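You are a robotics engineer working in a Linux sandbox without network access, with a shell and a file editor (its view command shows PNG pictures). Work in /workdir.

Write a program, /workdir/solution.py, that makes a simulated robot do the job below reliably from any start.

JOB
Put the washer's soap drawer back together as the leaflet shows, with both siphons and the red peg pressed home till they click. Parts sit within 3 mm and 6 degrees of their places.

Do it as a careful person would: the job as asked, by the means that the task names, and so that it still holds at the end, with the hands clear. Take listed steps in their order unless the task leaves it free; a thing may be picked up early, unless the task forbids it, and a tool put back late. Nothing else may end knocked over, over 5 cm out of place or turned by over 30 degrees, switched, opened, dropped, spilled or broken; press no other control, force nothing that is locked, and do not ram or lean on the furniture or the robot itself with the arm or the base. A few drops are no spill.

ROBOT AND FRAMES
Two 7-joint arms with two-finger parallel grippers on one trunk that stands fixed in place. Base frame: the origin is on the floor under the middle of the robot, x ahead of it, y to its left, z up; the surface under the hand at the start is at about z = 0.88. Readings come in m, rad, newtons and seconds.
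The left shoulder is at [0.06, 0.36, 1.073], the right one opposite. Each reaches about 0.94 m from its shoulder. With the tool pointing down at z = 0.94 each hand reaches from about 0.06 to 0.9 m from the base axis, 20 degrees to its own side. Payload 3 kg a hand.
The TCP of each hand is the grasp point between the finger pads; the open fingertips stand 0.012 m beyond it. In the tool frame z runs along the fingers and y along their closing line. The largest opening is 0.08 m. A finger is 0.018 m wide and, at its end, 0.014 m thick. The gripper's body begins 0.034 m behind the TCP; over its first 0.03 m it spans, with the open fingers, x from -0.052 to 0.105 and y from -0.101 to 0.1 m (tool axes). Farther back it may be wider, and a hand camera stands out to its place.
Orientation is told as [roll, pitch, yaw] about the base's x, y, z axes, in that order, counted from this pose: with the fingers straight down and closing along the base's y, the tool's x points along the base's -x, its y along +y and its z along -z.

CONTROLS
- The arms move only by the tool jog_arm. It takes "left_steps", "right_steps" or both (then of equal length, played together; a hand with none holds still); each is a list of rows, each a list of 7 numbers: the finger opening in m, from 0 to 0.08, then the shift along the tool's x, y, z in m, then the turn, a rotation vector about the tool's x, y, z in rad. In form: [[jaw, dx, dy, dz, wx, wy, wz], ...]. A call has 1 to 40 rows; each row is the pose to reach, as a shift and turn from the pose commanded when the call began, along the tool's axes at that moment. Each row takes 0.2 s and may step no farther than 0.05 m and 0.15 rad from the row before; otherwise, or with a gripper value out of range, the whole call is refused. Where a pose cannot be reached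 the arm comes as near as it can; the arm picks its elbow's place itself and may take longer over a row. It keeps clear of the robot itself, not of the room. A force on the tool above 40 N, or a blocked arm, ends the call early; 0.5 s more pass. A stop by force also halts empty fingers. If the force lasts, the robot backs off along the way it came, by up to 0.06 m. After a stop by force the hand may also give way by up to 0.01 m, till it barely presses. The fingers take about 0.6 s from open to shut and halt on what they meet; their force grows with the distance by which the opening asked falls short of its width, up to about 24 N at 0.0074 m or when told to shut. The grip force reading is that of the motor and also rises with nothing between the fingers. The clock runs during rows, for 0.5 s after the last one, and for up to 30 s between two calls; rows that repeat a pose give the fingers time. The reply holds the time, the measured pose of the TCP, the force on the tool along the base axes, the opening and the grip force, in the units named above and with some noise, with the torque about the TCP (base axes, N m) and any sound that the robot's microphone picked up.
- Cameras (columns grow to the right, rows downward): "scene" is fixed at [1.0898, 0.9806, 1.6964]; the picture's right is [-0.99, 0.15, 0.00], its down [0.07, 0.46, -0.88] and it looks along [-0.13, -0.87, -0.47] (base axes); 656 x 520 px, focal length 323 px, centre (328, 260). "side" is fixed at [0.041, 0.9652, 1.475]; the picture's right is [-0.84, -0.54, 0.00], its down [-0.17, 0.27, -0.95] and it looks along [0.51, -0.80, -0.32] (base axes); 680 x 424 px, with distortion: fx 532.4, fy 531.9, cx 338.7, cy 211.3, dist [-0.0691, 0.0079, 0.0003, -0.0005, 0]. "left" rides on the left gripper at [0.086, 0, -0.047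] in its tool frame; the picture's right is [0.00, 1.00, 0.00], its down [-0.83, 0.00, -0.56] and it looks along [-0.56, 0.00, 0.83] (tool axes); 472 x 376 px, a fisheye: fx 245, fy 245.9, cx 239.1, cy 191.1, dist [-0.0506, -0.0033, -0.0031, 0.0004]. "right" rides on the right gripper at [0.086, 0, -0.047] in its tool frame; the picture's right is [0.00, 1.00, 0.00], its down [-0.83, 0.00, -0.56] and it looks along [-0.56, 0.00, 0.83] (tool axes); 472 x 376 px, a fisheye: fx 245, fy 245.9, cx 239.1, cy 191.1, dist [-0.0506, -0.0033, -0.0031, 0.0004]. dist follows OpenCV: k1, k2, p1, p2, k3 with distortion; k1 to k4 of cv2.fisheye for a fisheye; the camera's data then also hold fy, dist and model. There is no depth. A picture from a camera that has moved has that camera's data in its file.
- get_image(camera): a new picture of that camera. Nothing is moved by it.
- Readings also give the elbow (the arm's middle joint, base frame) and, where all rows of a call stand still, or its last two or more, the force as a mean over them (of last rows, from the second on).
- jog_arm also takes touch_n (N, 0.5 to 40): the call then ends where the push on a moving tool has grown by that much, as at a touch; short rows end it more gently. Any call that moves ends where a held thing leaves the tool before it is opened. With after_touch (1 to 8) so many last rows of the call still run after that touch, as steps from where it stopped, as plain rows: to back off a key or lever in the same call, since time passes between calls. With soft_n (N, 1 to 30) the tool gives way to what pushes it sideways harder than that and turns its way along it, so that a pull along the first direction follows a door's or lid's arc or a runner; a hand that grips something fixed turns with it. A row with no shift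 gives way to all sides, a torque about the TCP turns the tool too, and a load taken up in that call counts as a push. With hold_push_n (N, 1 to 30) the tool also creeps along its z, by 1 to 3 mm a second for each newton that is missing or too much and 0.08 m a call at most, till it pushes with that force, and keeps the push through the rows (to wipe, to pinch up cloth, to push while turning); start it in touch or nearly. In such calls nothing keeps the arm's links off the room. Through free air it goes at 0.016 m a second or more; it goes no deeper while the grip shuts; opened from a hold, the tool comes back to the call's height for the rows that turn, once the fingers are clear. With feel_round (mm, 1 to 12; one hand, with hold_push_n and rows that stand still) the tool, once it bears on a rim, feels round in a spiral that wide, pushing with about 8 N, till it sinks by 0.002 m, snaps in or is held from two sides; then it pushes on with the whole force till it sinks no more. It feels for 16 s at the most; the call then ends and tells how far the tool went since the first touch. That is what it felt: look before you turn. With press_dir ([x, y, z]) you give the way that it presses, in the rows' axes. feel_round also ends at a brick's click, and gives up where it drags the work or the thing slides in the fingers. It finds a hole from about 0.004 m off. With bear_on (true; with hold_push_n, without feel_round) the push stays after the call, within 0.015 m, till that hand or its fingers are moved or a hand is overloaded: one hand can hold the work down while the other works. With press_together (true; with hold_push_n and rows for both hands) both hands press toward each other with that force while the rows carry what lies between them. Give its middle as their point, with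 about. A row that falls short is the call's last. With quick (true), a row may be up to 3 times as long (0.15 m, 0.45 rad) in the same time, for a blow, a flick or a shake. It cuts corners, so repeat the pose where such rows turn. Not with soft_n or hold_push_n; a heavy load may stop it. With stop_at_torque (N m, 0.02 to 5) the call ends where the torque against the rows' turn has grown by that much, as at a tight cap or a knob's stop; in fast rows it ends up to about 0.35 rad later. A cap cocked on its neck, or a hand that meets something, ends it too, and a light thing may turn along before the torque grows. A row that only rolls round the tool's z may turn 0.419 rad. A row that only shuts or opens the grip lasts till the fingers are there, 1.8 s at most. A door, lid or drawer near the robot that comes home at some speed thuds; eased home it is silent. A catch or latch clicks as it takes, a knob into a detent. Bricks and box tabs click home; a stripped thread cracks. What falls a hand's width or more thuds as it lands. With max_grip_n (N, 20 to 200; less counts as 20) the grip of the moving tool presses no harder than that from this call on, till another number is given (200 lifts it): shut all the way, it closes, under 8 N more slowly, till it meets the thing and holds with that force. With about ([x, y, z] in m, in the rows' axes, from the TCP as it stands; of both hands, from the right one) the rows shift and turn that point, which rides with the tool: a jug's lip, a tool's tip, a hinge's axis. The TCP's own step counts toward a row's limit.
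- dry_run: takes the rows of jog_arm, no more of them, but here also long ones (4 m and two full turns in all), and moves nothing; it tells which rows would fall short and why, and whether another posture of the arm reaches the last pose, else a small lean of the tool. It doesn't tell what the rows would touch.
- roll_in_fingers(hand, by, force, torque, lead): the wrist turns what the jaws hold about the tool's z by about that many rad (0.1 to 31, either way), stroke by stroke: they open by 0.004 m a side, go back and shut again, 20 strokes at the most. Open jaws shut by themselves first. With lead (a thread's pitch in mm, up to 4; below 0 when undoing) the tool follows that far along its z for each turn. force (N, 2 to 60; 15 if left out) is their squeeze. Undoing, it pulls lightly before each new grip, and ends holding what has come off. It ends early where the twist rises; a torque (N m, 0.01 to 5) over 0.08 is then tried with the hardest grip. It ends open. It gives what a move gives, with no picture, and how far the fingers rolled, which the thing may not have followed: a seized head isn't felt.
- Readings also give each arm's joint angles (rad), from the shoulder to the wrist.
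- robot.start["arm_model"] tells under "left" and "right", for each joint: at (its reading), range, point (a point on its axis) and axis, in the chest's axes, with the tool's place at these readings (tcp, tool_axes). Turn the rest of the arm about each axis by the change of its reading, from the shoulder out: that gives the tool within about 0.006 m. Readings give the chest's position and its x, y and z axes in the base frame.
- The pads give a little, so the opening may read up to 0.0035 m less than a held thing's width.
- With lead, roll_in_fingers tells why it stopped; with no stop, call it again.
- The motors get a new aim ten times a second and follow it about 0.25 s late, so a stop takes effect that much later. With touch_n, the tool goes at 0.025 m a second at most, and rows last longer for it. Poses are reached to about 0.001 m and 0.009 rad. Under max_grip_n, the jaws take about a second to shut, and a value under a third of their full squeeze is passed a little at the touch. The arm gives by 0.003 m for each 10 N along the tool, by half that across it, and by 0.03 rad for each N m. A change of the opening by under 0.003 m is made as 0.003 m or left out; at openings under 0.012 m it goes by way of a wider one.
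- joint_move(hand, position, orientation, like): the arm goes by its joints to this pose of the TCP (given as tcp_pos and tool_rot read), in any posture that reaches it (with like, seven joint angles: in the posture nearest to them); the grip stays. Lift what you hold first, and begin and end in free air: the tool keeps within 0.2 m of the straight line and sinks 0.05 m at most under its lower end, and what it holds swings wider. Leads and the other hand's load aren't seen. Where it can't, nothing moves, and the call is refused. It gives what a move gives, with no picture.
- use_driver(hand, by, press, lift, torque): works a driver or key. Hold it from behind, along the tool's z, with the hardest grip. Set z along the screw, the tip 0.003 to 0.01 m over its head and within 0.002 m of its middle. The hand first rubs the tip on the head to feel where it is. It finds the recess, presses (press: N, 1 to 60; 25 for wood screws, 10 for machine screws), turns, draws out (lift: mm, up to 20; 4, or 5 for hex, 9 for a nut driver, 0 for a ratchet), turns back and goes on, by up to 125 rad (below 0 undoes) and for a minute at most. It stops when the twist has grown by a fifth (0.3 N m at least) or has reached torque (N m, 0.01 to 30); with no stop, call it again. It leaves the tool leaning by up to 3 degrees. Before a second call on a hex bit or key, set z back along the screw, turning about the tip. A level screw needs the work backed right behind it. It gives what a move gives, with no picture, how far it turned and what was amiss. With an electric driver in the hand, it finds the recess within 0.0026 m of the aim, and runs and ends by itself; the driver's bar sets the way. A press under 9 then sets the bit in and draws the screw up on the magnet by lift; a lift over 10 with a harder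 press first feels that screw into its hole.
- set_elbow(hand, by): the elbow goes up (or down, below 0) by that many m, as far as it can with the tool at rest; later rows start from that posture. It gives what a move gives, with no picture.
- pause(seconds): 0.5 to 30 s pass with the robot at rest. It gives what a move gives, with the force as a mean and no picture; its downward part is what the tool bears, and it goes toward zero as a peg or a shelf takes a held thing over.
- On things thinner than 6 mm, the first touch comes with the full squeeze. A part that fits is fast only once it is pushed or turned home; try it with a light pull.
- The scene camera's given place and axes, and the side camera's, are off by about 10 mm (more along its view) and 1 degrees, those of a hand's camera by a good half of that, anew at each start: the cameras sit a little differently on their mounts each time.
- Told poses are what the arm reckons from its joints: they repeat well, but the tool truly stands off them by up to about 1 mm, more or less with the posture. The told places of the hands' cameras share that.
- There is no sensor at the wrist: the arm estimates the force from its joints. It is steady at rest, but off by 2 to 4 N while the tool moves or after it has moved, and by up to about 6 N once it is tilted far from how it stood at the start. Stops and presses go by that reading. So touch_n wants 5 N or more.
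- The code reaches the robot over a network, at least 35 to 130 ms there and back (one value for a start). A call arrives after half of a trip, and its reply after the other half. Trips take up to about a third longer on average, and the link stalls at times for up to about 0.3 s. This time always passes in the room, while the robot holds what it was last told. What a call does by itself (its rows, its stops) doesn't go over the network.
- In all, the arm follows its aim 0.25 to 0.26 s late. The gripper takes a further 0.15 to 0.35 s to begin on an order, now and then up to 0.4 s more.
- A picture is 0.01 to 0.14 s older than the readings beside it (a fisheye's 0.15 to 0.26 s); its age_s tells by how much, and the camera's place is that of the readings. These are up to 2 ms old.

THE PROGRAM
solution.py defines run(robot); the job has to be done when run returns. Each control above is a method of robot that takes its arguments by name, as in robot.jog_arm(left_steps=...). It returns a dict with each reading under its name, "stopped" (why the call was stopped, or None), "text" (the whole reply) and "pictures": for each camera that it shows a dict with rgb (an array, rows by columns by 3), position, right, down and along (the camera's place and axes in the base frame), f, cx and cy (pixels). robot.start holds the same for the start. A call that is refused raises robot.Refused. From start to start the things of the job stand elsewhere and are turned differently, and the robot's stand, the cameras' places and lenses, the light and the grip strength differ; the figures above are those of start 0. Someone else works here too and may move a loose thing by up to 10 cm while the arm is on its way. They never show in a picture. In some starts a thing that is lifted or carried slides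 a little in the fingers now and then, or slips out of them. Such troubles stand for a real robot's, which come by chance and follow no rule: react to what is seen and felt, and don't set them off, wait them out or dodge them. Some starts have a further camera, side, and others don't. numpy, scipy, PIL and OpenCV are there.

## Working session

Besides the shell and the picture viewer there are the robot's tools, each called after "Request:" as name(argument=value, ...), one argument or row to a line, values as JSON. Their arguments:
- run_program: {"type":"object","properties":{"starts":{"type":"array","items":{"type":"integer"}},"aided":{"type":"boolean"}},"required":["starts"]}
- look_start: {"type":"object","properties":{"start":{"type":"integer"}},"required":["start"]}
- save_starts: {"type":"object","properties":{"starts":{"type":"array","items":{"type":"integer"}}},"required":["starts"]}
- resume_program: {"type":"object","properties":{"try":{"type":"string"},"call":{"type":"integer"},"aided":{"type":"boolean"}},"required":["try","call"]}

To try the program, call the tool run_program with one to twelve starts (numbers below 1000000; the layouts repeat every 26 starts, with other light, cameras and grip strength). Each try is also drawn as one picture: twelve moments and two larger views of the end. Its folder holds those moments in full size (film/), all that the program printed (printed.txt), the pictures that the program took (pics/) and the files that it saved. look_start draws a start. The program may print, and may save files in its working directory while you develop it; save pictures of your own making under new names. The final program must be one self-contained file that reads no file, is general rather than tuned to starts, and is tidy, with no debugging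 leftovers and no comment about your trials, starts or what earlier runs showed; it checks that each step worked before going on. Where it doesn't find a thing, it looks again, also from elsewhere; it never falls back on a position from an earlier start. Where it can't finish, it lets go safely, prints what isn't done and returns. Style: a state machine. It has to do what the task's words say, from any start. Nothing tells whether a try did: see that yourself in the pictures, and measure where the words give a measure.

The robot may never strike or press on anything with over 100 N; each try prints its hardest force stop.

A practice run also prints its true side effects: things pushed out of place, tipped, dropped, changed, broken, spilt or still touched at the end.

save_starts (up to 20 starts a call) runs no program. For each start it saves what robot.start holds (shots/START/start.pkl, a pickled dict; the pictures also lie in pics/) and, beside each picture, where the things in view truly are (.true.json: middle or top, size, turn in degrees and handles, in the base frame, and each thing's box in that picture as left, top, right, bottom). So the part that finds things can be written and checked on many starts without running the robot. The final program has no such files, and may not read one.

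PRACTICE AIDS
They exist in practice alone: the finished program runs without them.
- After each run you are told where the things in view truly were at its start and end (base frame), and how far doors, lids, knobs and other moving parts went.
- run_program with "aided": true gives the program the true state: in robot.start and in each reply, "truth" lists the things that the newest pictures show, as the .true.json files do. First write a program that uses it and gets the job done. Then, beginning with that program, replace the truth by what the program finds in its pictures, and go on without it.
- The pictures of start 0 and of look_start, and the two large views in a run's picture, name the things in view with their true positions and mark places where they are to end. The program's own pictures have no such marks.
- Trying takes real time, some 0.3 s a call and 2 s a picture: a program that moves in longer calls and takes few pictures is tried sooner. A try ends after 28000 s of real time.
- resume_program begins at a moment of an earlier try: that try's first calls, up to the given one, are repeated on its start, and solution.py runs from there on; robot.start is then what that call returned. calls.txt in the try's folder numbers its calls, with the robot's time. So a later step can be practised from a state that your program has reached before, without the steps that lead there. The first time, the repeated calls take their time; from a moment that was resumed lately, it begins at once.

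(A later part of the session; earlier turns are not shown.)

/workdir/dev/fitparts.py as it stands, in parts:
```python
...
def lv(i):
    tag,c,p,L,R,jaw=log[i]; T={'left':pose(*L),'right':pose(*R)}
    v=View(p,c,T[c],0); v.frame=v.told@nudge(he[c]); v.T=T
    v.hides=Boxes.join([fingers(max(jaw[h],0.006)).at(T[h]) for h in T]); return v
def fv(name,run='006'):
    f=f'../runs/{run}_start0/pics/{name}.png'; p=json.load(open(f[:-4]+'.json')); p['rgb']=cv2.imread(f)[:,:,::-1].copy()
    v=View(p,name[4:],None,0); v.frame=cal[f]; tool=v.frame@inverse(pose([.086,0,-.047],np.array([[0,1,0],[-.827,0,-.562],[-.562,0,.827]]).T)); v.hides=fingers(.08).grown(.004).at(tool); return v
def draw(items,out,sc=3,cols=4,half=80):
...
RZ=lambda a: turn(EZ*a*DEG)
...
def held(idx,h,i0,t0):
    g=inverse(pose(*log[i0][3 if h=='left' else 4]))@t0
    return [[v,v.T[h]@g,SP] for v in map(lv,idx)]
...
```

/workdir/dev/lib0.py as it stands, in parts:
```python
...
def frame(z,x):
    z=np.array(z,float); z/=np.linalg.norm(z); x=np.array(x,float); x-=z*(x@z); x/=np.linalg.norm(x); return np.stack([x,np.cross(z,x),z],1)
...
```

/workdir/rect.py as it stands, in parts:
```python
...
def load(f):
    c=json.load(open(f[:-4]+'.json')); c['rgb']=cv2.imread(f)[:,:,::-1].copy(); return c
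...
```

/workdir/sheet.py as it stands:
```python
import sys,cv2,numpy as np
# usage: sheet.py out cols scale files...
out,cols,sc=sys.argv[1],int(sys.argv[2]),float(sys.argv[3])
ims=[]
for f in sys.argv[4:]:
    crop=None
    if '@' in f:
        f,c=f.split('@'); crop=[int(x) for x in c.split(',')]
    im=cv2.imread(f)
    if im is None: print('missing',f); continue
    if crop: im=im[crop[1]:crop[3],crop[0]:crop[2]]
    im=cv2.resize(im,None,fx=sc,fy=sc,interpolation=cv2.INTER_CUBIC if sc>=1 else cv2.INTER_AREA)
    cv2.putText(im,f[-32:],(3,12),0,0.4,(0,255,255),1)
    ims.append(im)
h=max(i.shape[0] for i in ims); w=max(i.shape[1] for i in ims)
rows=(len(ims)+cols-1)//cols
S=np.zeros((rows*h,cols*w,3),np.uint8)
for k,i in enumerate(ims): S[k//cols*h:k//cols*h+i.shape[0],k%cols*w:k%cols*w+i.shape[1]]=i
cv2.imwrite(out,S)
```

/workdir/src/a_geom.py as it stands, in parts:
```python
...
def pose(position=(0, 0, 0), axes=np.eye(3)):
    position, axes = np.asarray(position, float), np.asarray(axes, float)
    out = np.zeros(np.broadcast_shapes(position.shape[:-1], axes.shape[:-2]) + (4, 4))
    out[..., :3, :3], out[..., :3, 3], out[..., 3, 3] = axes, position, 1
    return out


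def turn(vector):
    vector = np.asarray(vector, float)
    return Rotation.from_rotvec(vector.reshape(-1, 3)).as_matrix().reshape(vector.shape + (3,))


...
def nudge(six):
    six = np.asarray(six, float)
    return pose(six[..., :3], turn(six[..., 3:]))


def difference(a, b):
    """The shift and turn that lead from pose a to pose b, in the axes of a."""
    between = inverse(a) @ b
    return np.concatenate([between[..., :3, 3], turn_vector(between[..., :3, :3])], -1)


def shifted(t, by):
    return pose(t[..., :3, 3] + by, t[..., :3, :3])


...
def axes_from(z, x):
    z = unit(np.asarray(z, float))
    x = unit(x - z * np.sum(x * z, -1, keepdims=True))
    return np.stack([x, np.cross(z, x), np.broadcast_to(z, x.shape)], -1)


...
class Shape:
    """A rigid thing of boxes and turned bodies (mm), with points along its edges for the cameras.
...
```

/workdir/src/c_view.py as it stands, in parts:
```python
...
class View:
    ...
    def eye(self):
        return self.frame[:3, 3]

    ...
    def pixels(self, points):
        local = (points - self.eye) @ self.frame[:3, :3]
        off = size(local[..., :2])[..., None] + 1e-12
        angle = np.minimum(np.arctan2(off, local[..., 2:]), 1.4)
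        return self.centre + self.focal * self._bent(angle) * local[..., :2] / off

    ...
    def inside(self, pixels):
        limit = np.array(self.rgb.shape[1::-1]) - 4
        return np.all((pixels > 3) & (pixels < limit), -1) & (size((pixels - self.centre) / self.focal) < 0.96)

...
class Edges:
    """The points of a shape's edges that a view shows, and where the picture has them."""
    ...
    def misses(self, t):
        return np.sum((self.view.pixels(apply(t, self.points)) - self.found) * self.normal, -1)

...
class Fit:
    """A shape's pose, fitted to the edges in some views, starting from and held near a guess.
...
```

View /workdir/v/a.png

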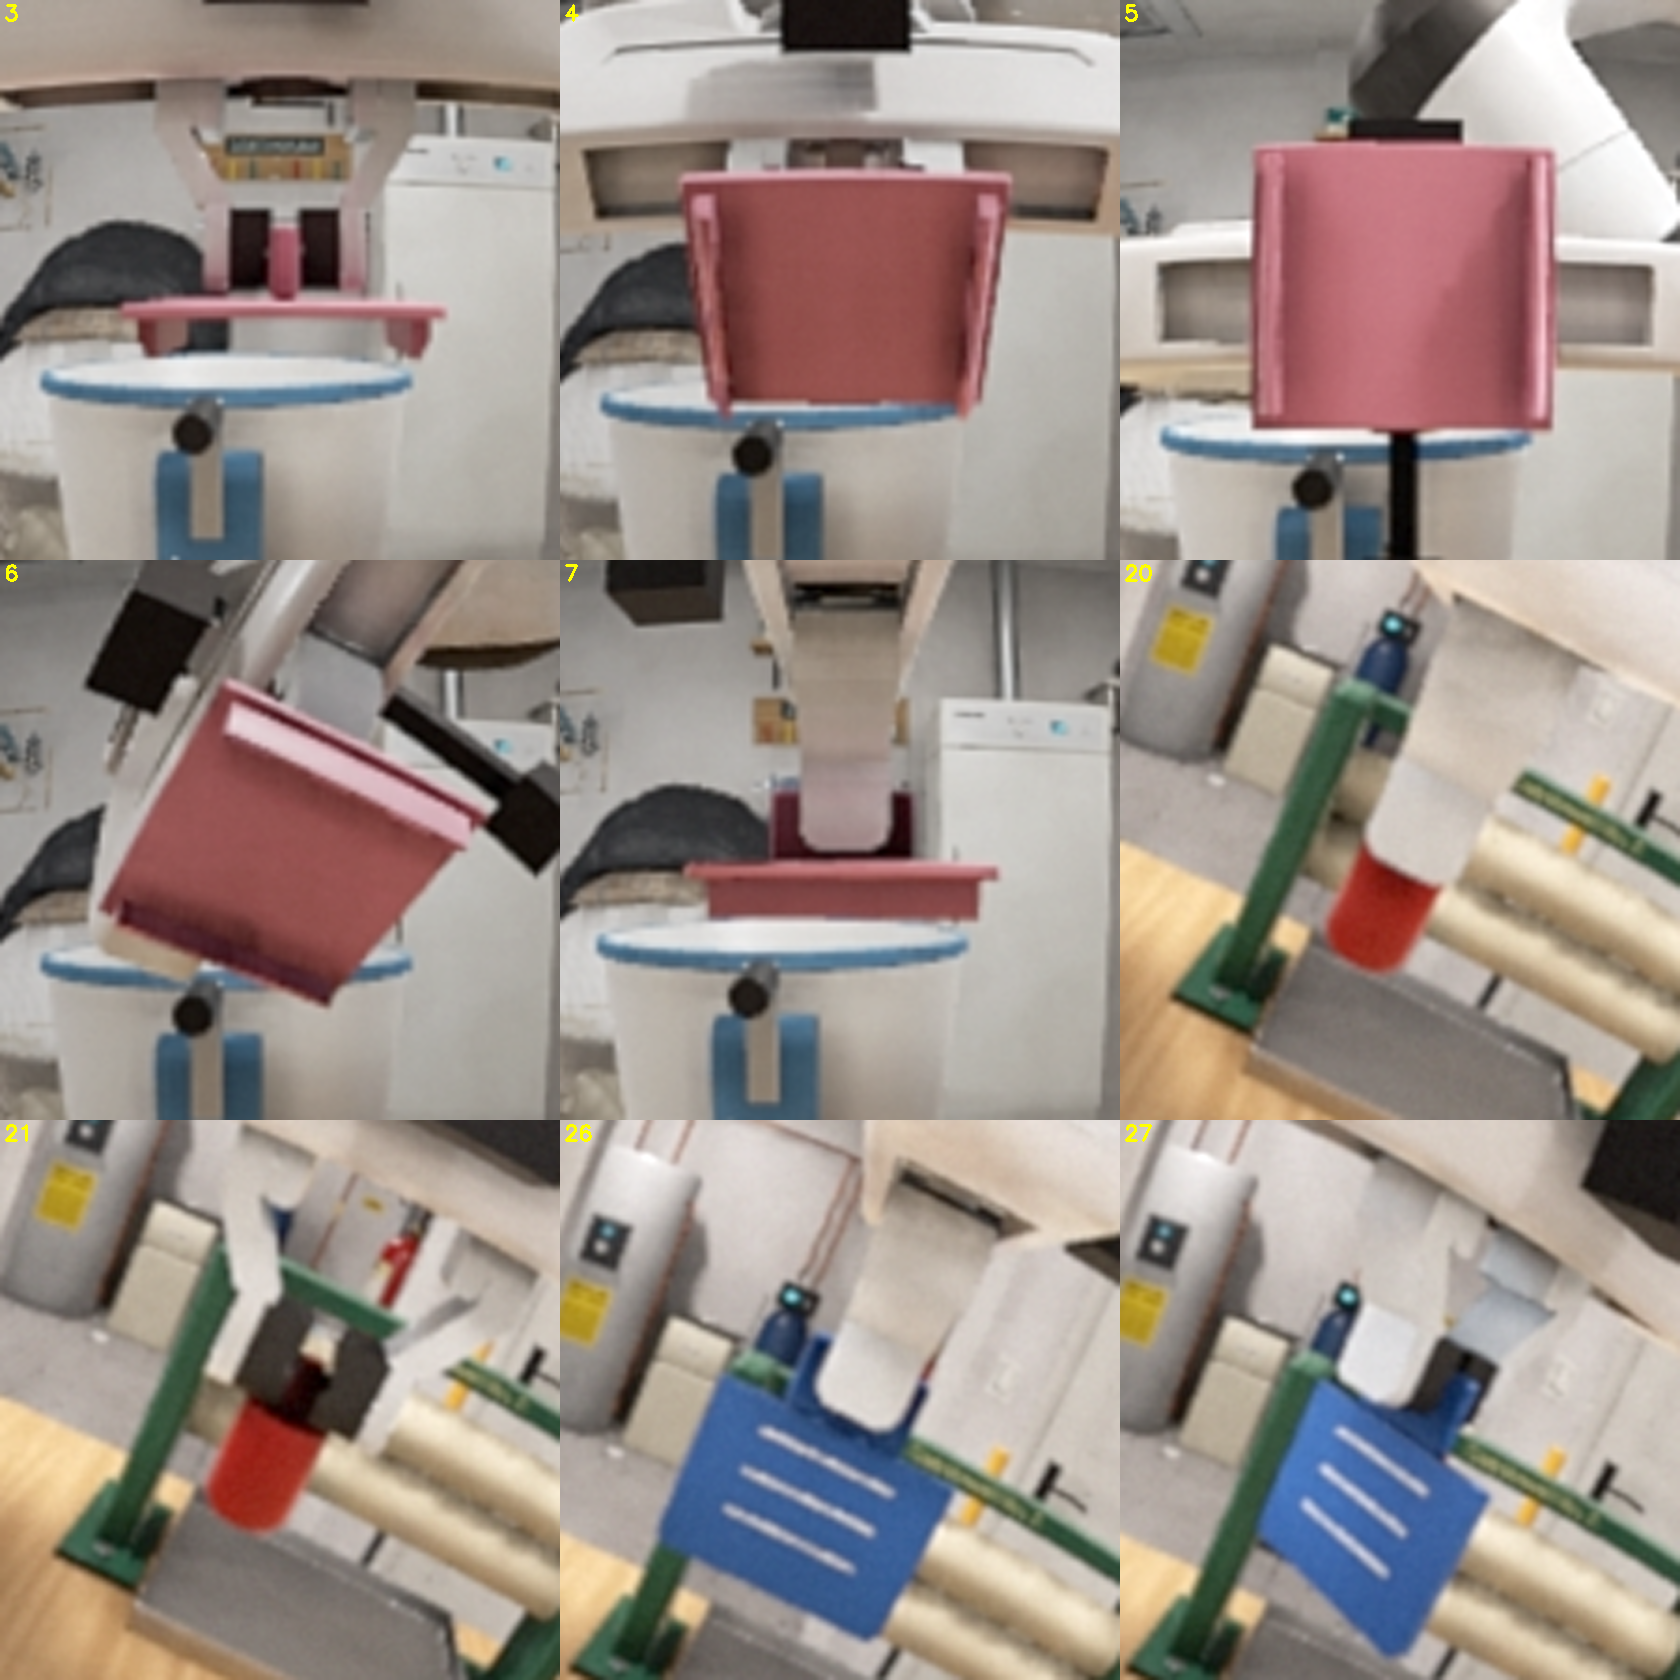

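View /workdir/v/b.png

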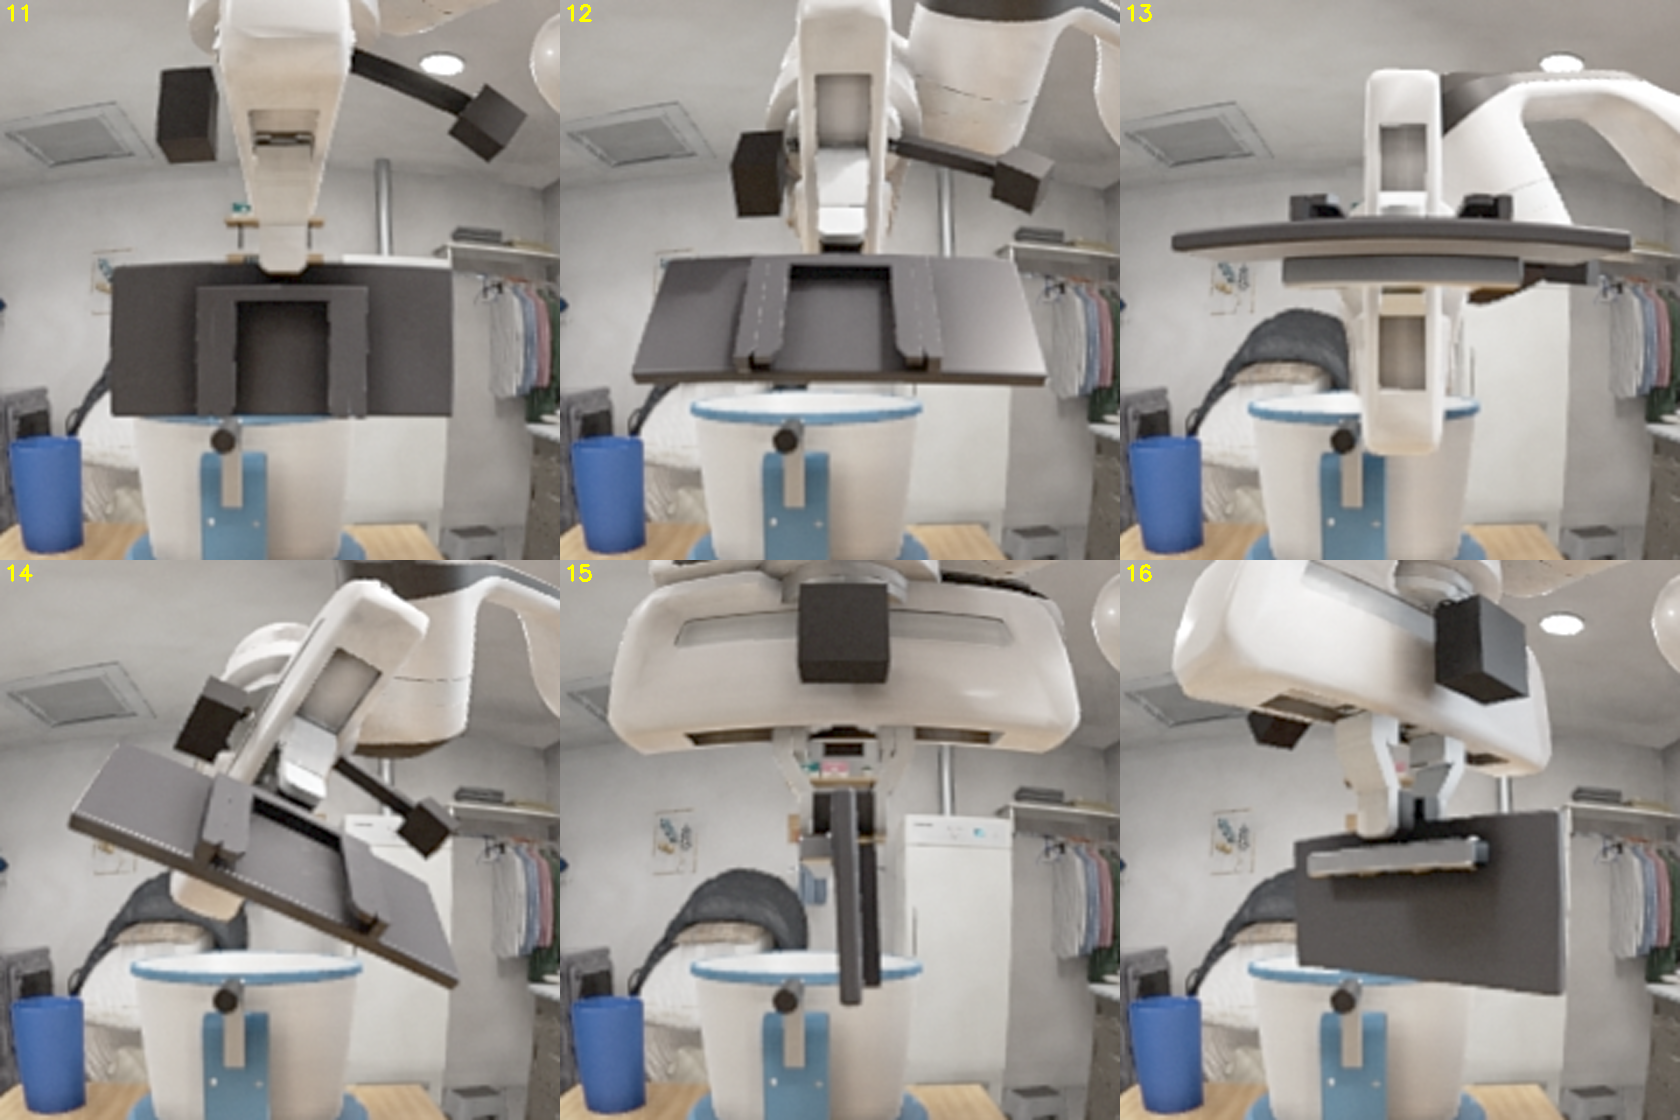

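```bash
cd /workdir/dev; cat > fp2.py <<'E'
import sys; ARG=sys.argv[1:]; sys.argv=['x']
exec(open('fitparts.py').read().split("if __name__")[0])
def pfit(mk,G,groups,fixed=(),reaches=(5,4,3,2,2,1.5,1.5,1.5),sg=1.5,**how):
    keys=[k for k in G if k not in fixed]; G=dict(G); G0=dict(G); cur=[g[1] for g in groups]; nk=len(keys); n=nk+6*len(groups)
    sh=mk(**G)
    cur=[Fit([v],sh,t0,sp,reaches=(9,7,5,3),**how).pose for v,t0,sp in groups]
    for reach in reaches:
        sh=mk(**G); shs=[mk(**{**G,k:G[k]+1e-4}) for k in keys]; H=np.zeros((n,n)); b=np.zeros(n)
        s0=0.1 if reach>3 else sg
        H[:nk,:nk]=np.eye(nk)/s0**2; b[:nk]=np.array([G[k]-G0[k] for k in keys])/s0**2
        for j,(v,t0,sp) in enumerate(groups):
            t=cur[j]; e=Edges(v,sh,t,reach,**how); m=e.misses(t); w=e.weight/(1+(m/max(.5,reach*.4))**2)**2/.5**2
            J=np.zeros((n,len(m))); o=nk+6*j; J[o:o+6]=(e.misses(t@nudge(np.eye(6)*1e-5))-m)/1e-5; P0=e.points
            for k,s in enumerate(shs):
                if len(s.points)==len(sh.points): e.points=s.points[e.index]; J[k]=(e.misses(t)-m)/1e-4
                else: print('count',keys[k])
            H+=(J*w)@J.T; b+=(J*w)@m; Pp=np.diag(np.array(sp)**-2.); H[o:o+6,o:o+6]+=Pp; b[o:o+6]+=Pp@difference(t0,t)
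        d=-np.linalg.solve(H,b)
        for k,x in zip(keys,d): G[k]+=x
        cur=[t@nudge(d[nk+6*j:nk+6*j+6]) for j,t in enumerate(cur)]
    sd=np.sqrt(np.diag(np.linalg.inv(H)))
    print({k:f'{G[k]:.2f}~{s:.2f}' for k,s in zip(keys,sd)})
    for g,t in zip(groups,cur): print('   ',difference(g[1],t)*1000)
    return [(g[0],mk(**G),t) for g,t in zip(groups,cur)]
if __name__=='__main__':
    def cover(L,W,z0,z1,rl,ri,ro,fl,fw,H,zb): return Shape([(-L,L,-W,W,z0,z1),(-rl,rl,ri,ro,zb,z0),(-rl,rl,-ro,-ri,zb,z0),(-fl,fl,-fw,fw,z1,H)],step=1.51)
    t=pose([.765,-.105,.889],RZ(-90))
    items=pfit(cover,dict(L=30,W=31.5,z0=8,z1=11,rl=27,ri=25.5,ro=28.7,fl=15,fw=3,H=27,zb=0),held([3,4,5,6,7,2],'right',1,t)+[[fv(n),t,[.001]*3+[.003]*3] for n in('042_right','014_right','012_right','040_right','009_right')]+[[lv(0),t,[.001]*3+[.003]*3]],fixed=('H','L','W'))
    draw(items,'../v/a.png')
    def front(T,W,H,fd,fw,fh,lt,li,gi,ft,hd,hw,h0,h1,zb): return Shape([(0,T,-W,W,0,H),(-fd,0,-fw,fw,ft,fh)]+[b for s in(1,-1) for b in((-fd,0,s*gi,s*fw,zb,ft),(-fd,-fd+lt,s*li,s*gi,zb,ft))]+[(T,hd,-hw,hw,h0,h1)],step=2.01)
    t=pose([.735,-.2475,.889],RZ(-90))
    items=pfit(front,dict(T=7,W=72,H=64,fd=8,fw=33,fh=55,lt=3.5,li=19,gi=27,ft=48,hd=19,hw=44,h0=42,h1=52,zb=3),[[v,t_,[.003]*3+[.03]*3] for v,t_,_ in held([11,12,13,14,15,16],'right',9,t)]+[[fv(n),t,[.002]*3+[.01]*3] for n in('026_right','028_right','030_right','033_right','035_right','037_right')],fixed=('W','H'))
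    draw(items,'../v/b.png',sc=2,half=120)
E
python3 fp2.py
```

```text
count zb
count zb
count zb
count zb
count zb
count zb
count zb
count zb
count zb
count zb
count zb
count zb
{'z0': '10.19~0.10', 'z1': '10.99~0.09', 'rl': '26.45~0.08', 'ri': '25.63~0.05', 'ro': '28.86~0.05', 'fl': '15.53~0.05', 'fw': '2.51~0.03', 'zb': '0.75~0.14'}
    [ 2.49  0.01 -0.73 18.33 -9.03 -5.04]
    [  1.75  -0.77  -1.83 -12.3  -14.26   1.89]
    [  0.68  -0.91  -1.88 -38.24   2.14   0.79]
    [ 0.95  1.62 -1.43 20.86 -0.61 -5.26]
    [-0.08  0.61 -2.57  4.08 -1.55  5.65]
    [  0.56   1.82   0.92  34.84  32.99 -18.05]
    [ 0.57  0.14 -2.49 -0.49 -0.17 -1.95]
    [ 0.03  3.85 -3.62  0.32 -0.56 -1.15]
    [-0.93  1.89 -3.46  2.01  0.85  0.85]
    [-0.18  0.16 -2.46 -0.89 -0.57 -0.85]
    [ 0.05  0.92 -2.99  1.4   0.13  1.52]
    [ 0.41  0.45 -1.89  1.18  2.86 -1.05]
{'T': '6.08~0.03', 'fd': '8.20~0.03', 'fw': '33.38~0.04', 'fh': '52.66~0.07', 'lt': '2.42~0.11', 'li': '18.75~0.03', 'gi': '27.46~0.16', 'ft': '46.27~0.11', 'hd': '18.05~0.04', 'hw': '44.22~0.07', 'h0': '43.03~0.12', 'h1': '53.46~0.08', 'zb': '1.02~0.17'}
    [ 1.04 -0.89 -4.75 -0.71 28.25 24.06]
    [ 0.7  -0.49 -2.89 -0.78 47.77  3.63]
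    [ 0.29 -0.14 -1.93  1.13 23.64  2.41]
    [ 1.11 -1.59 -2.    0.08 33.58  2.61]
    [ -0.23   1.87   1.02 -79.29  33.5   15.61]
    [ -1.43  -0.93  -4.63  -1.26 -43.13  -5.28]
    [ 0.25  1.63 -2.98 -2.17 -0.42  1.42]
    [ 0.78  0.73 -3.34 -3.59 -5.61  0.05]
    [-0.9   2.18  6.39  9.4  -9.18 10.01]
    [-0.98  0.67 -1.91 -8.64 20.8   0.79]
    [  0.19   1.    -2.59  -1.52 -14.3    2.78]
    [ 0.32  0.57 -3.45  4.38 -9.26  0.95]
```

View /workdir/v/b.png

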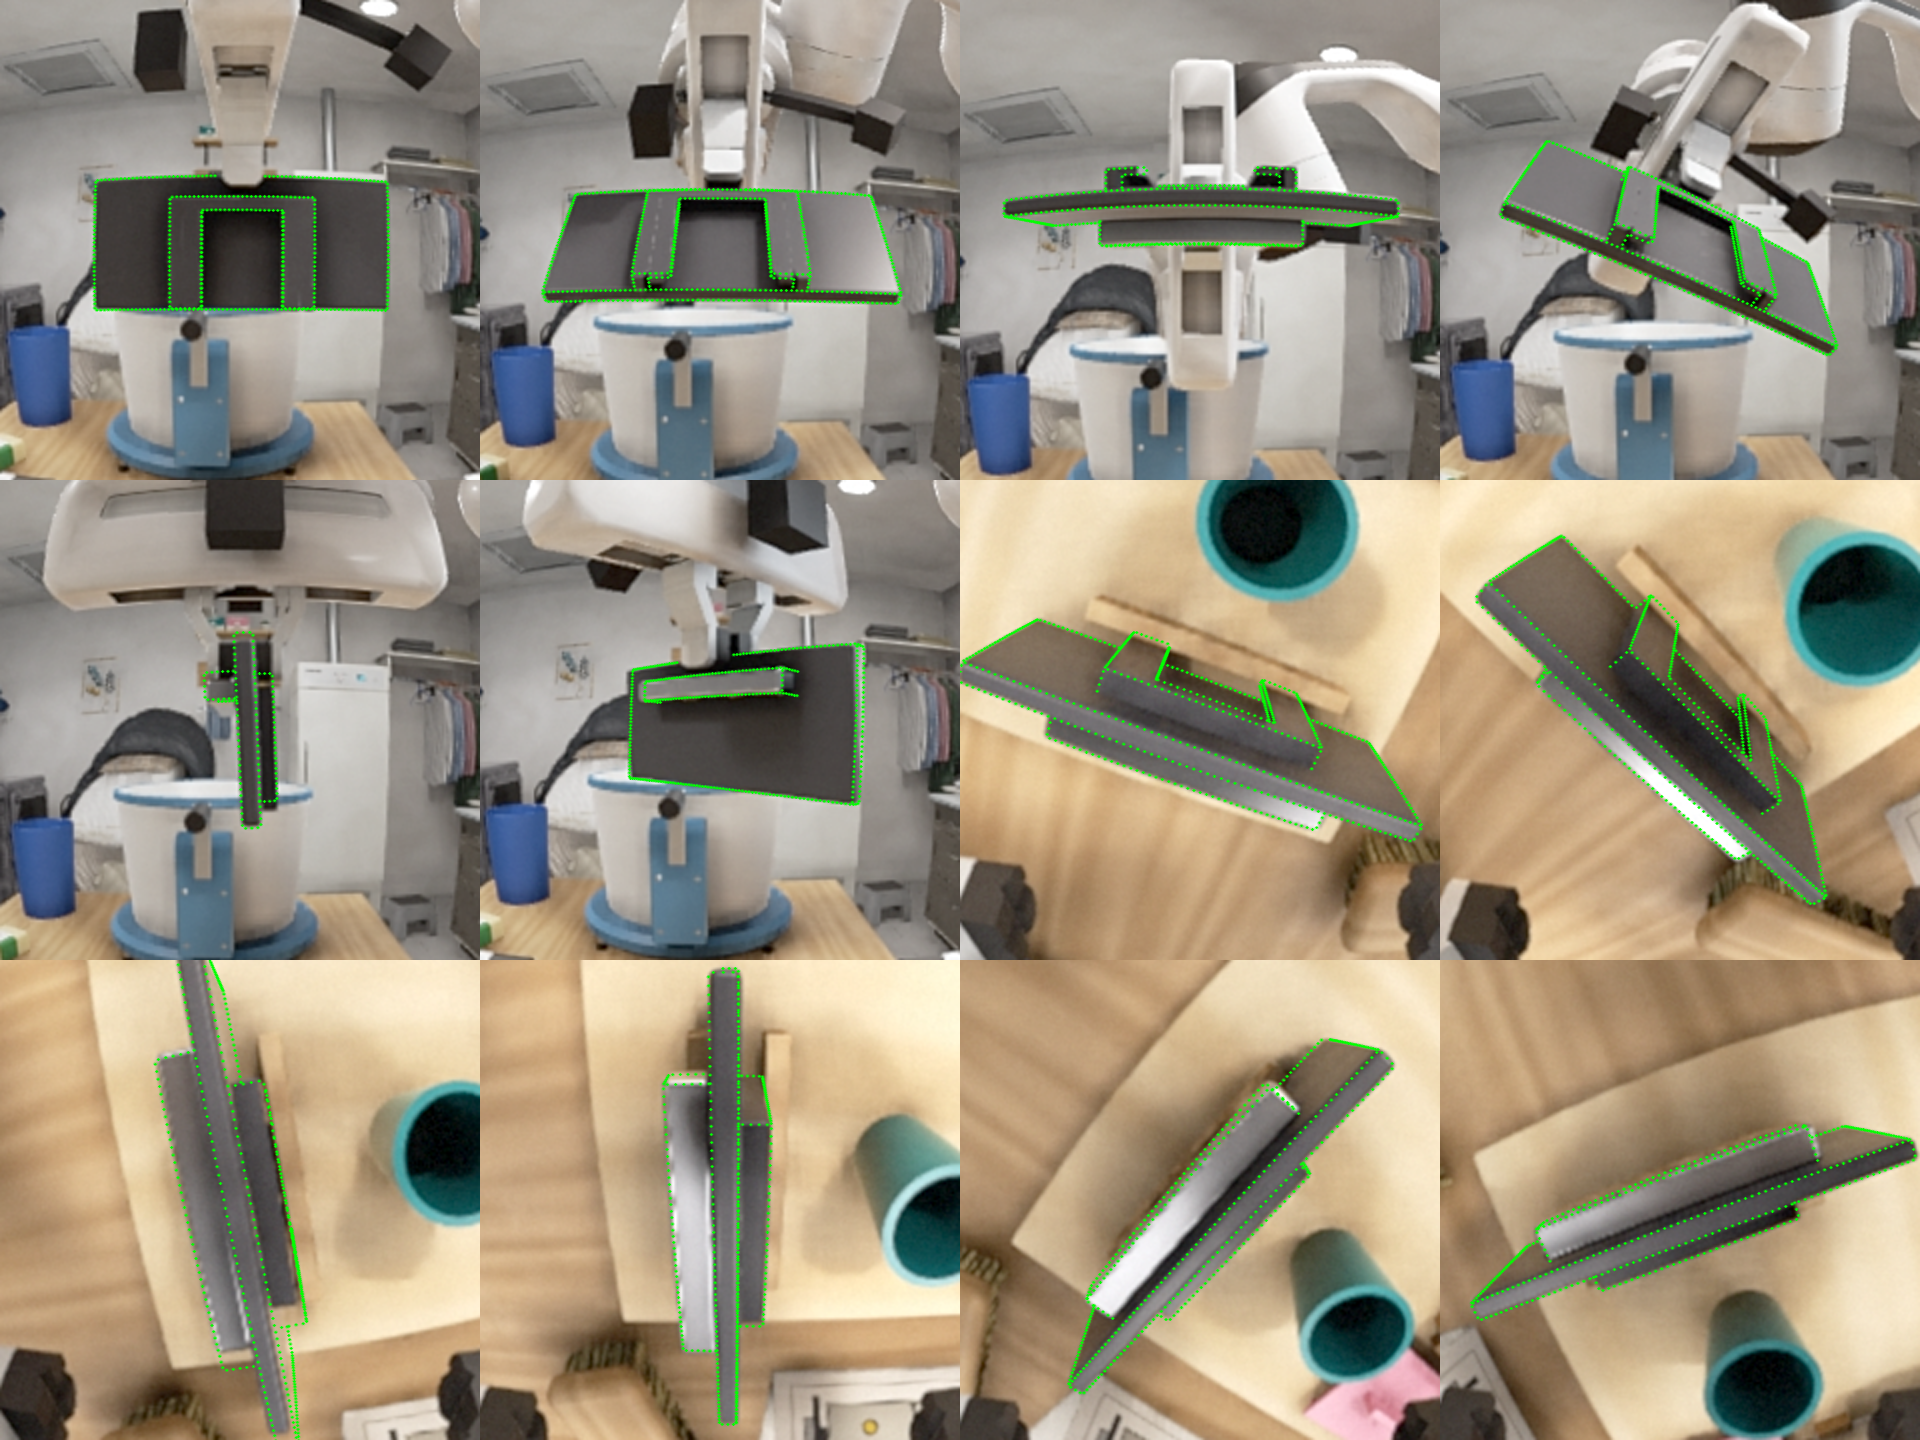

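```bash
cd /workdir/dev; cat > fp3.py <<'E'
exec(open('fp2.py').read().split("\nif __name__")[0])
def sfit(mk,G,views,t0,sp,fixed=(),reaches=(4,3,2,2,1.5,1.5,1.5),sg=1.5,cam=[.0003]*3+[.001]*3,**how):
    "one shared pose, small per-view camera freedom"
    keys=[k for k in G if k not in fixed]; G=dict(G); G0=dict(G); nk=len(keys); n=nk+6+6*len(views)
    t=Fit(views,mk(**G),t0,sp,reaches=(6,4,3),**how).pose; F0=[v.frame for v in views]
    for reach in reaches:
        sh=mk(**G); shs=[mk(**{**G,k:G[k]+1e-4}) for k in keys]; H=np.zeros((n,n)); b=np.zeros(n)
        H[:nk,:nk]=np.eye(nk)/sg**2; b[:nk]=np.array([G[k]-G0[k] for k in keys])/sg**2
        Pp=np.diag(np.array(sp)**-2.); H[nk:nk+6,nk:nk+6]+=Pp; b[nk:nk+6]+=Pp@difference(t0,t); ms=[]
        for j,v in enumerate(views):
            e=Edges(v,sh,t,reach,**how); m=e.misses(t); w=e.weight/(1+(m/max(.5,reach*.4))**2)**2/.5**2; ms+=list(abs(m[e.weight>.3]))
            J=np.zeros((n,len(m))); o=nk+6+6*j; J[nk:nk+6]=(e.misses(t@nudge(np.eye(6)*1e-5))-m)/1e-5; P0=e.points; F=v.frame
            for a in range(6): v.frame=F@nudge(np.eye(6)[a]*1e-5); J[o+a]=(e.misses(t)-m)/1e-5
            v.frame=F
            for k,s in enumerate(shs):
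                if len(s.points)==len(sh.points): e.points=s.points[e.index]; J[k]=(e.misses(t)-m)/1e-4
            H+=(J*w)@J.T; b+=(J*w)@m; Pp=np.diag(np.array(cam)**-2.); H[o:o+6,o:o+6]+=Pp; b[o:o+6]+=Pp@difference(F0[j],F)
        d=-np.linalg.solve(H,b)
        for k,x in zip(keys,d): G[k]+=x
        t=t@nudge(d[nk:nk+6])
        for j,v in enumerate(views): v.frame=v.frame@nudge(d[nk+6+6*j:nk+12+6*j])
    sd=np.sqrt(np.diag(np.linalg.inv(H)))
    print({k:f'{G[k]:.2f}~{s:.2f}' for k,s in zip(keys,sd)},difference(t0,t)*1000,'res %.2f'%np.median(ms))
    return [(v,mk(**G),t) for v in views]
def gam(v,g):
    v.smooth=cv2.GaussianBlur((255*(v.rgb/255.)**g).astype(np.float32),(0,0),.6); return v
if __name__=='__main__':
  def cover(L,W,z0,z1,rl,ri,ro,fl,fw,H,zb): return Shape([(-L,L,-W,W,z0,z1),(-rl,rl,ri,ro,zb,z0),(-rl,rl,-ro,-ri,zb,z0),(-fl,fl,-fw,fw,z1,H)],step=1.51)
  def front(T,W,H,fd,fw,fh,lt,li,gi,ft,hd,hw,h0,h1,zb,z0): return Shape([(0,T,-W,W,z0,H),(-fd,0,-fw,fw,ft,fh)]+[b for s in(1,-1) for b in((-fd,0,s*gi,s*fw,zb,ft),(-fd,-fd+lt,s*li,s*gi,zb,ft))]+[(T,hd,-hw,hw,h0,h1)],step=2.01)
  for g in(1,2.2):
    t=pose([.765,-.105,.889],RZ(-90))
    a=sfit(cover,dict(L=30,W=31.5,z0=8,z1=10,rl=26.4,ri=25.6,ro=28.8,fl=15.5,fw=2.5,H=27,zb=0),[gam(fv(n),g) for n in('042_right','014_right','012_right','040_right','009_right','016_right','026_right','028_right','030_right','005_right','037_right')]+[gam(lv(0),g)],t,[.001,.001,1e-6,1e-5,1e-5,.01],fixed=('zb','ri','ro','rl'))
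    t=pose([.735,-.2475,.889],RZ(-90))
    b=sfit(front,dict(T=6,W=72,H=64,fd=8.2,fw=33.4,fh=52,lt=2.6,li=18.8,gi=27,ft=46,hd=18,hw=44,h0=42,h1=52,zb=0.1,z0=0),[gam(fv(n),g) for n in('026_right','028_right','030_right','033_right','035_right','037_right','040_right','005_right')],t,[.001,.001,1e-6,1e-5,1e-5,.01])
  draw(a,'../v/a.png',sc=4,half=60); draw(b,'../v/b.png',sc=2,half=120)
E
python3 fp3.py
```

```text
{'L': '30.00~0.03', 'W': '31.52~0.03', 'z0': '8.03~0.11', 'z1': '8.12~0.10', 'fl': '15.47~0.04', 'fw': '2.42~0.02', 'H': '23.89~0.10'} [ 0.03  0.57  0.   -0.    0.   -1.12] res 0.21
{'T': '6.00~0.03', 'W': '71.47~0.14', 'H': '62.18~0.24', 'fd': '8.05~0.03', 'fw': '33.02~0.08', 'fh': '50.72~0.27', 'lt': '1.38~0.22', 'li': '18.87~0.07', 'gi': '27.00~1.50', 'ft': '44.81~0.37', 'hd': '17.90~0.05', 'hw': '43.56~0.10', 'h0': '47.58~0.47', 'h1': '52.33~0.27', 'zb': '-0.50~0.45', 'z0': '-0.65~0.38'} [ 0.09  0.57  0.   -0.   -0.    1.24] res 0.28
{'L': '29.80~0.03', 'W': '31.25~0.03', 'z0': '8.27~0.11', 'z1': '8.32~0.10', 'fl': '15.62~0.04', 'fw': '2.36~0.02', 'H': '23.97~0.09'} [-0.05  0.6   0.    0.    0.   -1.68] res 0.19
{'T': '6.15~0.04', 'W': '71.42~0.15', 'H': '62.52~0.24', 'fd': '8.68~0.06', 'fw': '32.95~0.10', 'fh': '49.27~0.34', 'lt': '3.49~0.29', 'li': '18.79~0.13', 'gi': '27.00~1.50', 'ft': '46.84~0.75', 'hd': '17.50~0.06', 'hw': '43.30~0.11', 'h0': '40.75~0.63', 'h1': '53.35~0.27', 'zb': '0.36~0.46', 'z0': '-0.75~0.38'} [ 0.09  0.34 -0.   -0.   -0.    1.37] res 0.28
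```

View /workdir/v/a.png

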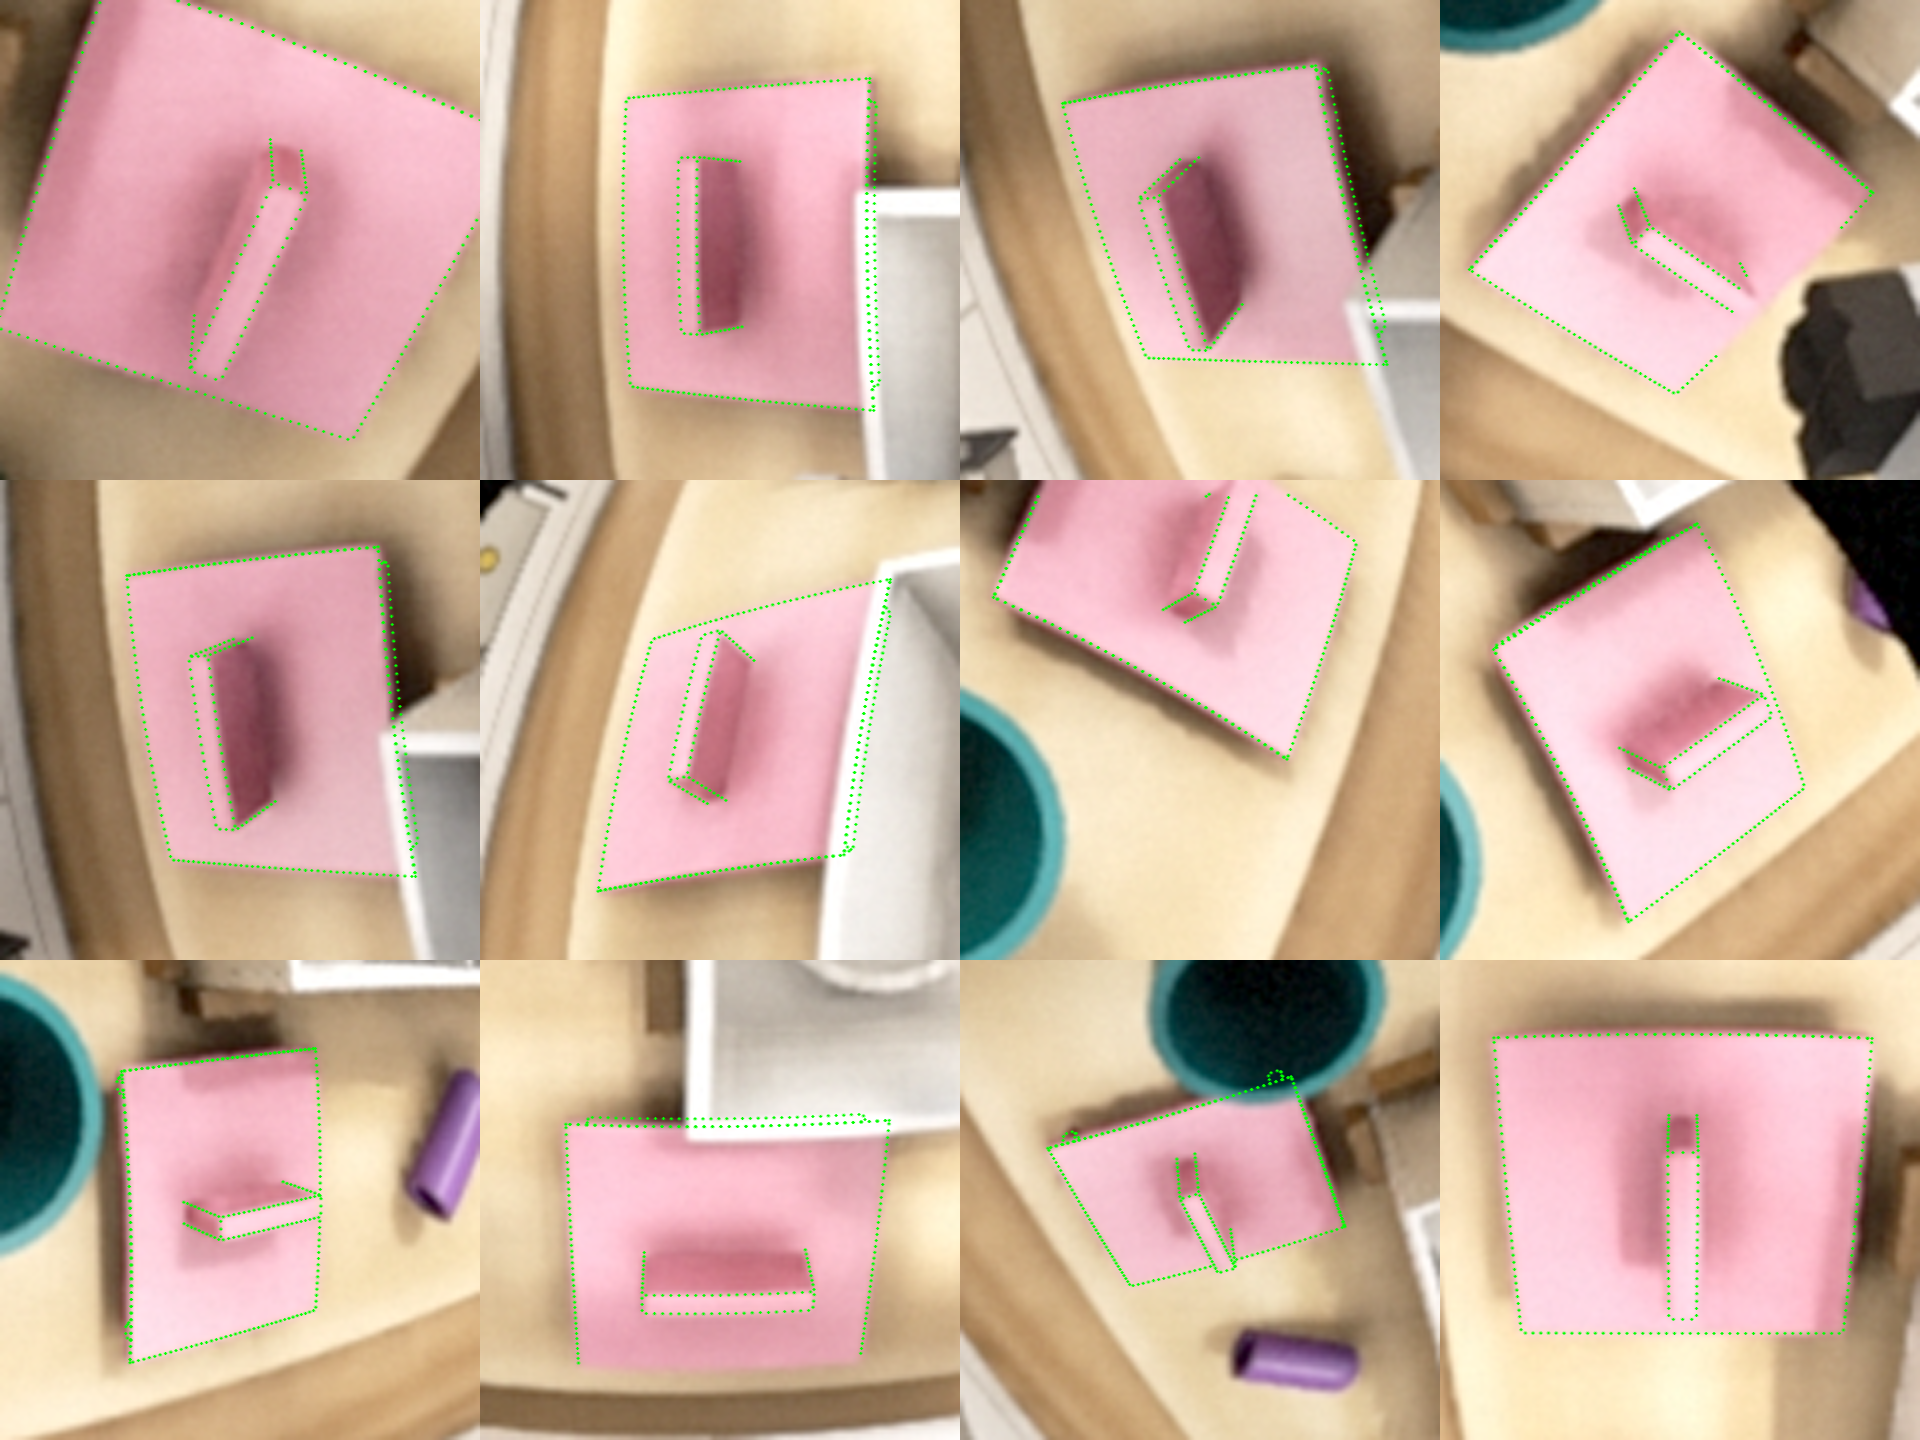

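```bash
cd /workdir; python3 - <<'E'
import json,glob,collections
d=collections.defaultdict(collections.Counter)
for f in glob.glob('shots/*/pics/000_*.true.json'):
    for t in json.load(open(f))['things']:
        if 'size' in t and t.get('tilt') in(0,180): d[t['name']][str((t['size'],t['foot_top_z'],t['centre'][2]))]+=1
for k,v in d.items(): print(k,dict(v))
E
```

```text
divider {'([0.004, 0.057, 0.06], [0.889, 0.949], 0.919)': 228}
liquid gate {'([0.004, 0.057, 0.06], [0.889, 0.949], 0.919)': 114}
fluff sieve {'([0.004, 0.057, 0.06], [0.889, 0.949], 0.919)': 114}
softener cover {'([0.06, 0.063, 0.027], [0.889, 0.916], 0.902)': 114}
measuring beaker {'([0.042, 0.042, 0.055], [0.889, 0.944], 0.916)': 106}
release peg {'([0.018, 0.018, 0.035], [0.889, 0.924], 0.906)': 114}
dispenser body {'([0.258, 0.126, 0.046], [0.889, 0.935], 0.912)': 110}
drawer board {'([0.6, 0.27, 0.023], [0.88, 0.903], 0.891)': 110}
drawer front {'([0.027, 0.144, 0.064], [0.889, 0.953], 0.921)': 98}
crank washer {'([0.355, 0.34, 0.241], [0.88, 1.12], 1.0)': 36}
drawer leaflet {'([0.42, 0.145, 0.287], [0.88, 1.167], 1.023)': 27}
bleach siphon {'([0.019, 0.019, 0.039], [0.889, 0.928], 0.908)': 15}
scrubbing brush {'([0.14, 0.05, 0.04], [0.88, 0.92], 0.9)': 16}
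soap bar {'([0.1, 0.06, 0.034], [0.88, 0.914], 0.897)': 4}
softener siphon {'([0.019, 0.019, 0.039], [0.889, 0.928], 0.908)': 8}
```

```bash
cd /workdir/dev; cat > fp4.py <<'E'
exec(open('fp3.py').read().split("\nif __name__")[0])
def fz(n,run='006'):
    v=fv(n,run); v.frame=shifted(v.frame,[0,0,.00115]); return v
Ls=('046_left','049_left','051_left','053_left','056_left','058_left','060_left','063_left','065_left','068_left','070_left')
FL=[.001,.001,1e-6,1e-5,1e-5,.01]
def plate(T,W,S,tw,H,z0): return Shape([(-T,T,-W,W,z0,S),(-T,T,-tw,tw,S,H)],step=1.51)
it=[]
t=pose([.685,.26,.889],RZ(-90))
it+=pfit(plate,dict(T=2,W=28.3,S=44,tw=15,H=60,z0=0),[[v,t_,[.002]*3+[.02]*3] for v,t_,_ in held([25,26,27],'left',24,t)],fixed=('z0','T','W'))
for p in((.685,.26),(.605,.26),(.605,.2)):
    a=sfit(plate,dict(T=2,W=28.3,S=44,tw=15,H=60,z0=0),[fz(n) for n in Ls]+[fz('026_left','005')],pose([*p,.889],RZ(-90)),[.001,.001,1e-6,.02,.02,.01],fixed=('z0',))
def peg(rs,ls,r,H,b): return Shape(turned=[(0,0,[(0,rs),(ls,rs),(ls,r),(H-b,r),(H,r-b)])],step=1.51)
a=sfit(peg,dict(rs=3.5,ls=14,r=9,H=35,b=1.5),[fz(n) for n in Ls]+[fz('026_left','005')],pose([.77,.09,.924],turn(EX*math.pi)),[.001,.001,1e-6,1e-5,1e-5,1e-5],fixed=('b',)); it+=[x for x in a if x[0].inside(x[0].pixels(x[2][:3,3]))][:6]
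def beaker(r0,r1,H,w): return Shape(turned=[(0,0,[(0,r0),(H,r1),(H,r1-w),(3,r0-w)])],step=2.01)
a=sfit(beaker,dict(r0=17.5,r1=21,H=55,w=3),[fz(n) for n in('026_right','028_right','030_right','033_right','035_right','037_right','040_right','007_right','009_right','014_right')],pose([.731,-.186,.889]),[.001,.001,1e-6,1e-5,1e-5,1e-5]); it+=a[:3]
def siph(r,H,b,ri): return Shape(turned=[(0,0,[(20,ri),(0,ri),(0,r),(H-b,r),(H,r-b)])],step=1.51)
d=RZ(-47)@EX
for s in (1,-1):
  for yaw in(-47,43):
    d=RZ(yaw)@EX*s; t=pose(np.array([.763,-.013,.8985])-d*.0195,axes_from(d,EZ)); vs=[fz(n) for n in('005_right','016_right','018_right','023_right','033_right','042_right')]
    f=Fit(vs,siph(9.5,39,2,5),t,[1e-6,.001,.001,.03,1e-5,1e-5]); print(s,yaw,f.support)
    if f.support>.6: a=sfit(siph,dict(r=9.5,H=39,b=2,ri=5),vs,t,[1e-6,.001,.001,.03,1e-5,1e-5]); it+=a[:4]
draw(it[:20],'../v/a.png',sc=3,half=60,cols=5)
E
python3 fp4.py 2>&1 | grep -v count; cd ..;  python3 sheet.py v/b.png 4 1 runs/006_start0/pics/0{46,49,51,53,56,58,60,63,65,68,70}_left.png
```

```text
{'S': '44.75~0.19', 'tw': '14.16~0.10', 'H': '60.16~0.25'}
    [  0.16   2.54  -3.03 -17.4    6.04  -5.83]
    [  0.27   1.66   1.01  13.65  -3.95 -14.28]
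    [ -1.1    2.6    0.92 -14.11  25.48  47.38]
{'T': '1.85~0.02', 'W': '28.43~0.04', 'S': '41.95~0.12', 'tw': '13.61~0.04', 'H': '59.52~0.13'} [-0.56  0.13 -0.    2.63  1.63  2.21] res 0.23
{'T': '1.85~0.02', 'W': '28.44~0.04', 'S': '42.05~0.13', 'tw': '13.51~0.04', 'H': '59.63~0.13'} [-0.6  -0.42 -0.   -7.06  4.11  5.15] res 0.26
{'T': '1.81~0.02', 'W': '28.50~0.04', 'S': '42.04~0.13', 'tw': '13.64~0.04', 'H': '59.54~0.13'} [ -0.26  -0.38  -0.   -10.58   1.91   2.77] res 0.26
{'rs': '2.55~0.02', 'ls': '12.03~0.09', 'r': '8.88~0.02', 'H': '33.54~0.14'} [ 0.26 -0.19 -0.    0.   -0.   -0.  ] res 0.23
{'r0': '16.50~0.06', 'r1': '20.86~0.03', 'H': '54.94~0.13', 'w': '3.14~0.02'} [ 0.34 -0.05  0.   -0.   -0.   -0.  ] res 0.16
1 -47 0.6814159292035398
{'r': '9.17~0.03', 'H': '38.86~0.23', 'b': '0.16~0.27', 'ri': '7.68~0.08'} [-0.    0.94 -0.13 56.22  0.    0.  ] res 0.19
1 43 0.25948406676783003
-1 -47 0.8722466960352423
{'r': '9.18~0.03', 'H': '39.23~0.19', 'b': '2.05~0.29', 'ri': '7.65~0.36'} [ 0.    1.19  0.29 57.8   0.   -0.  ] res 0.13
-1 43 0.20544554455445543
```

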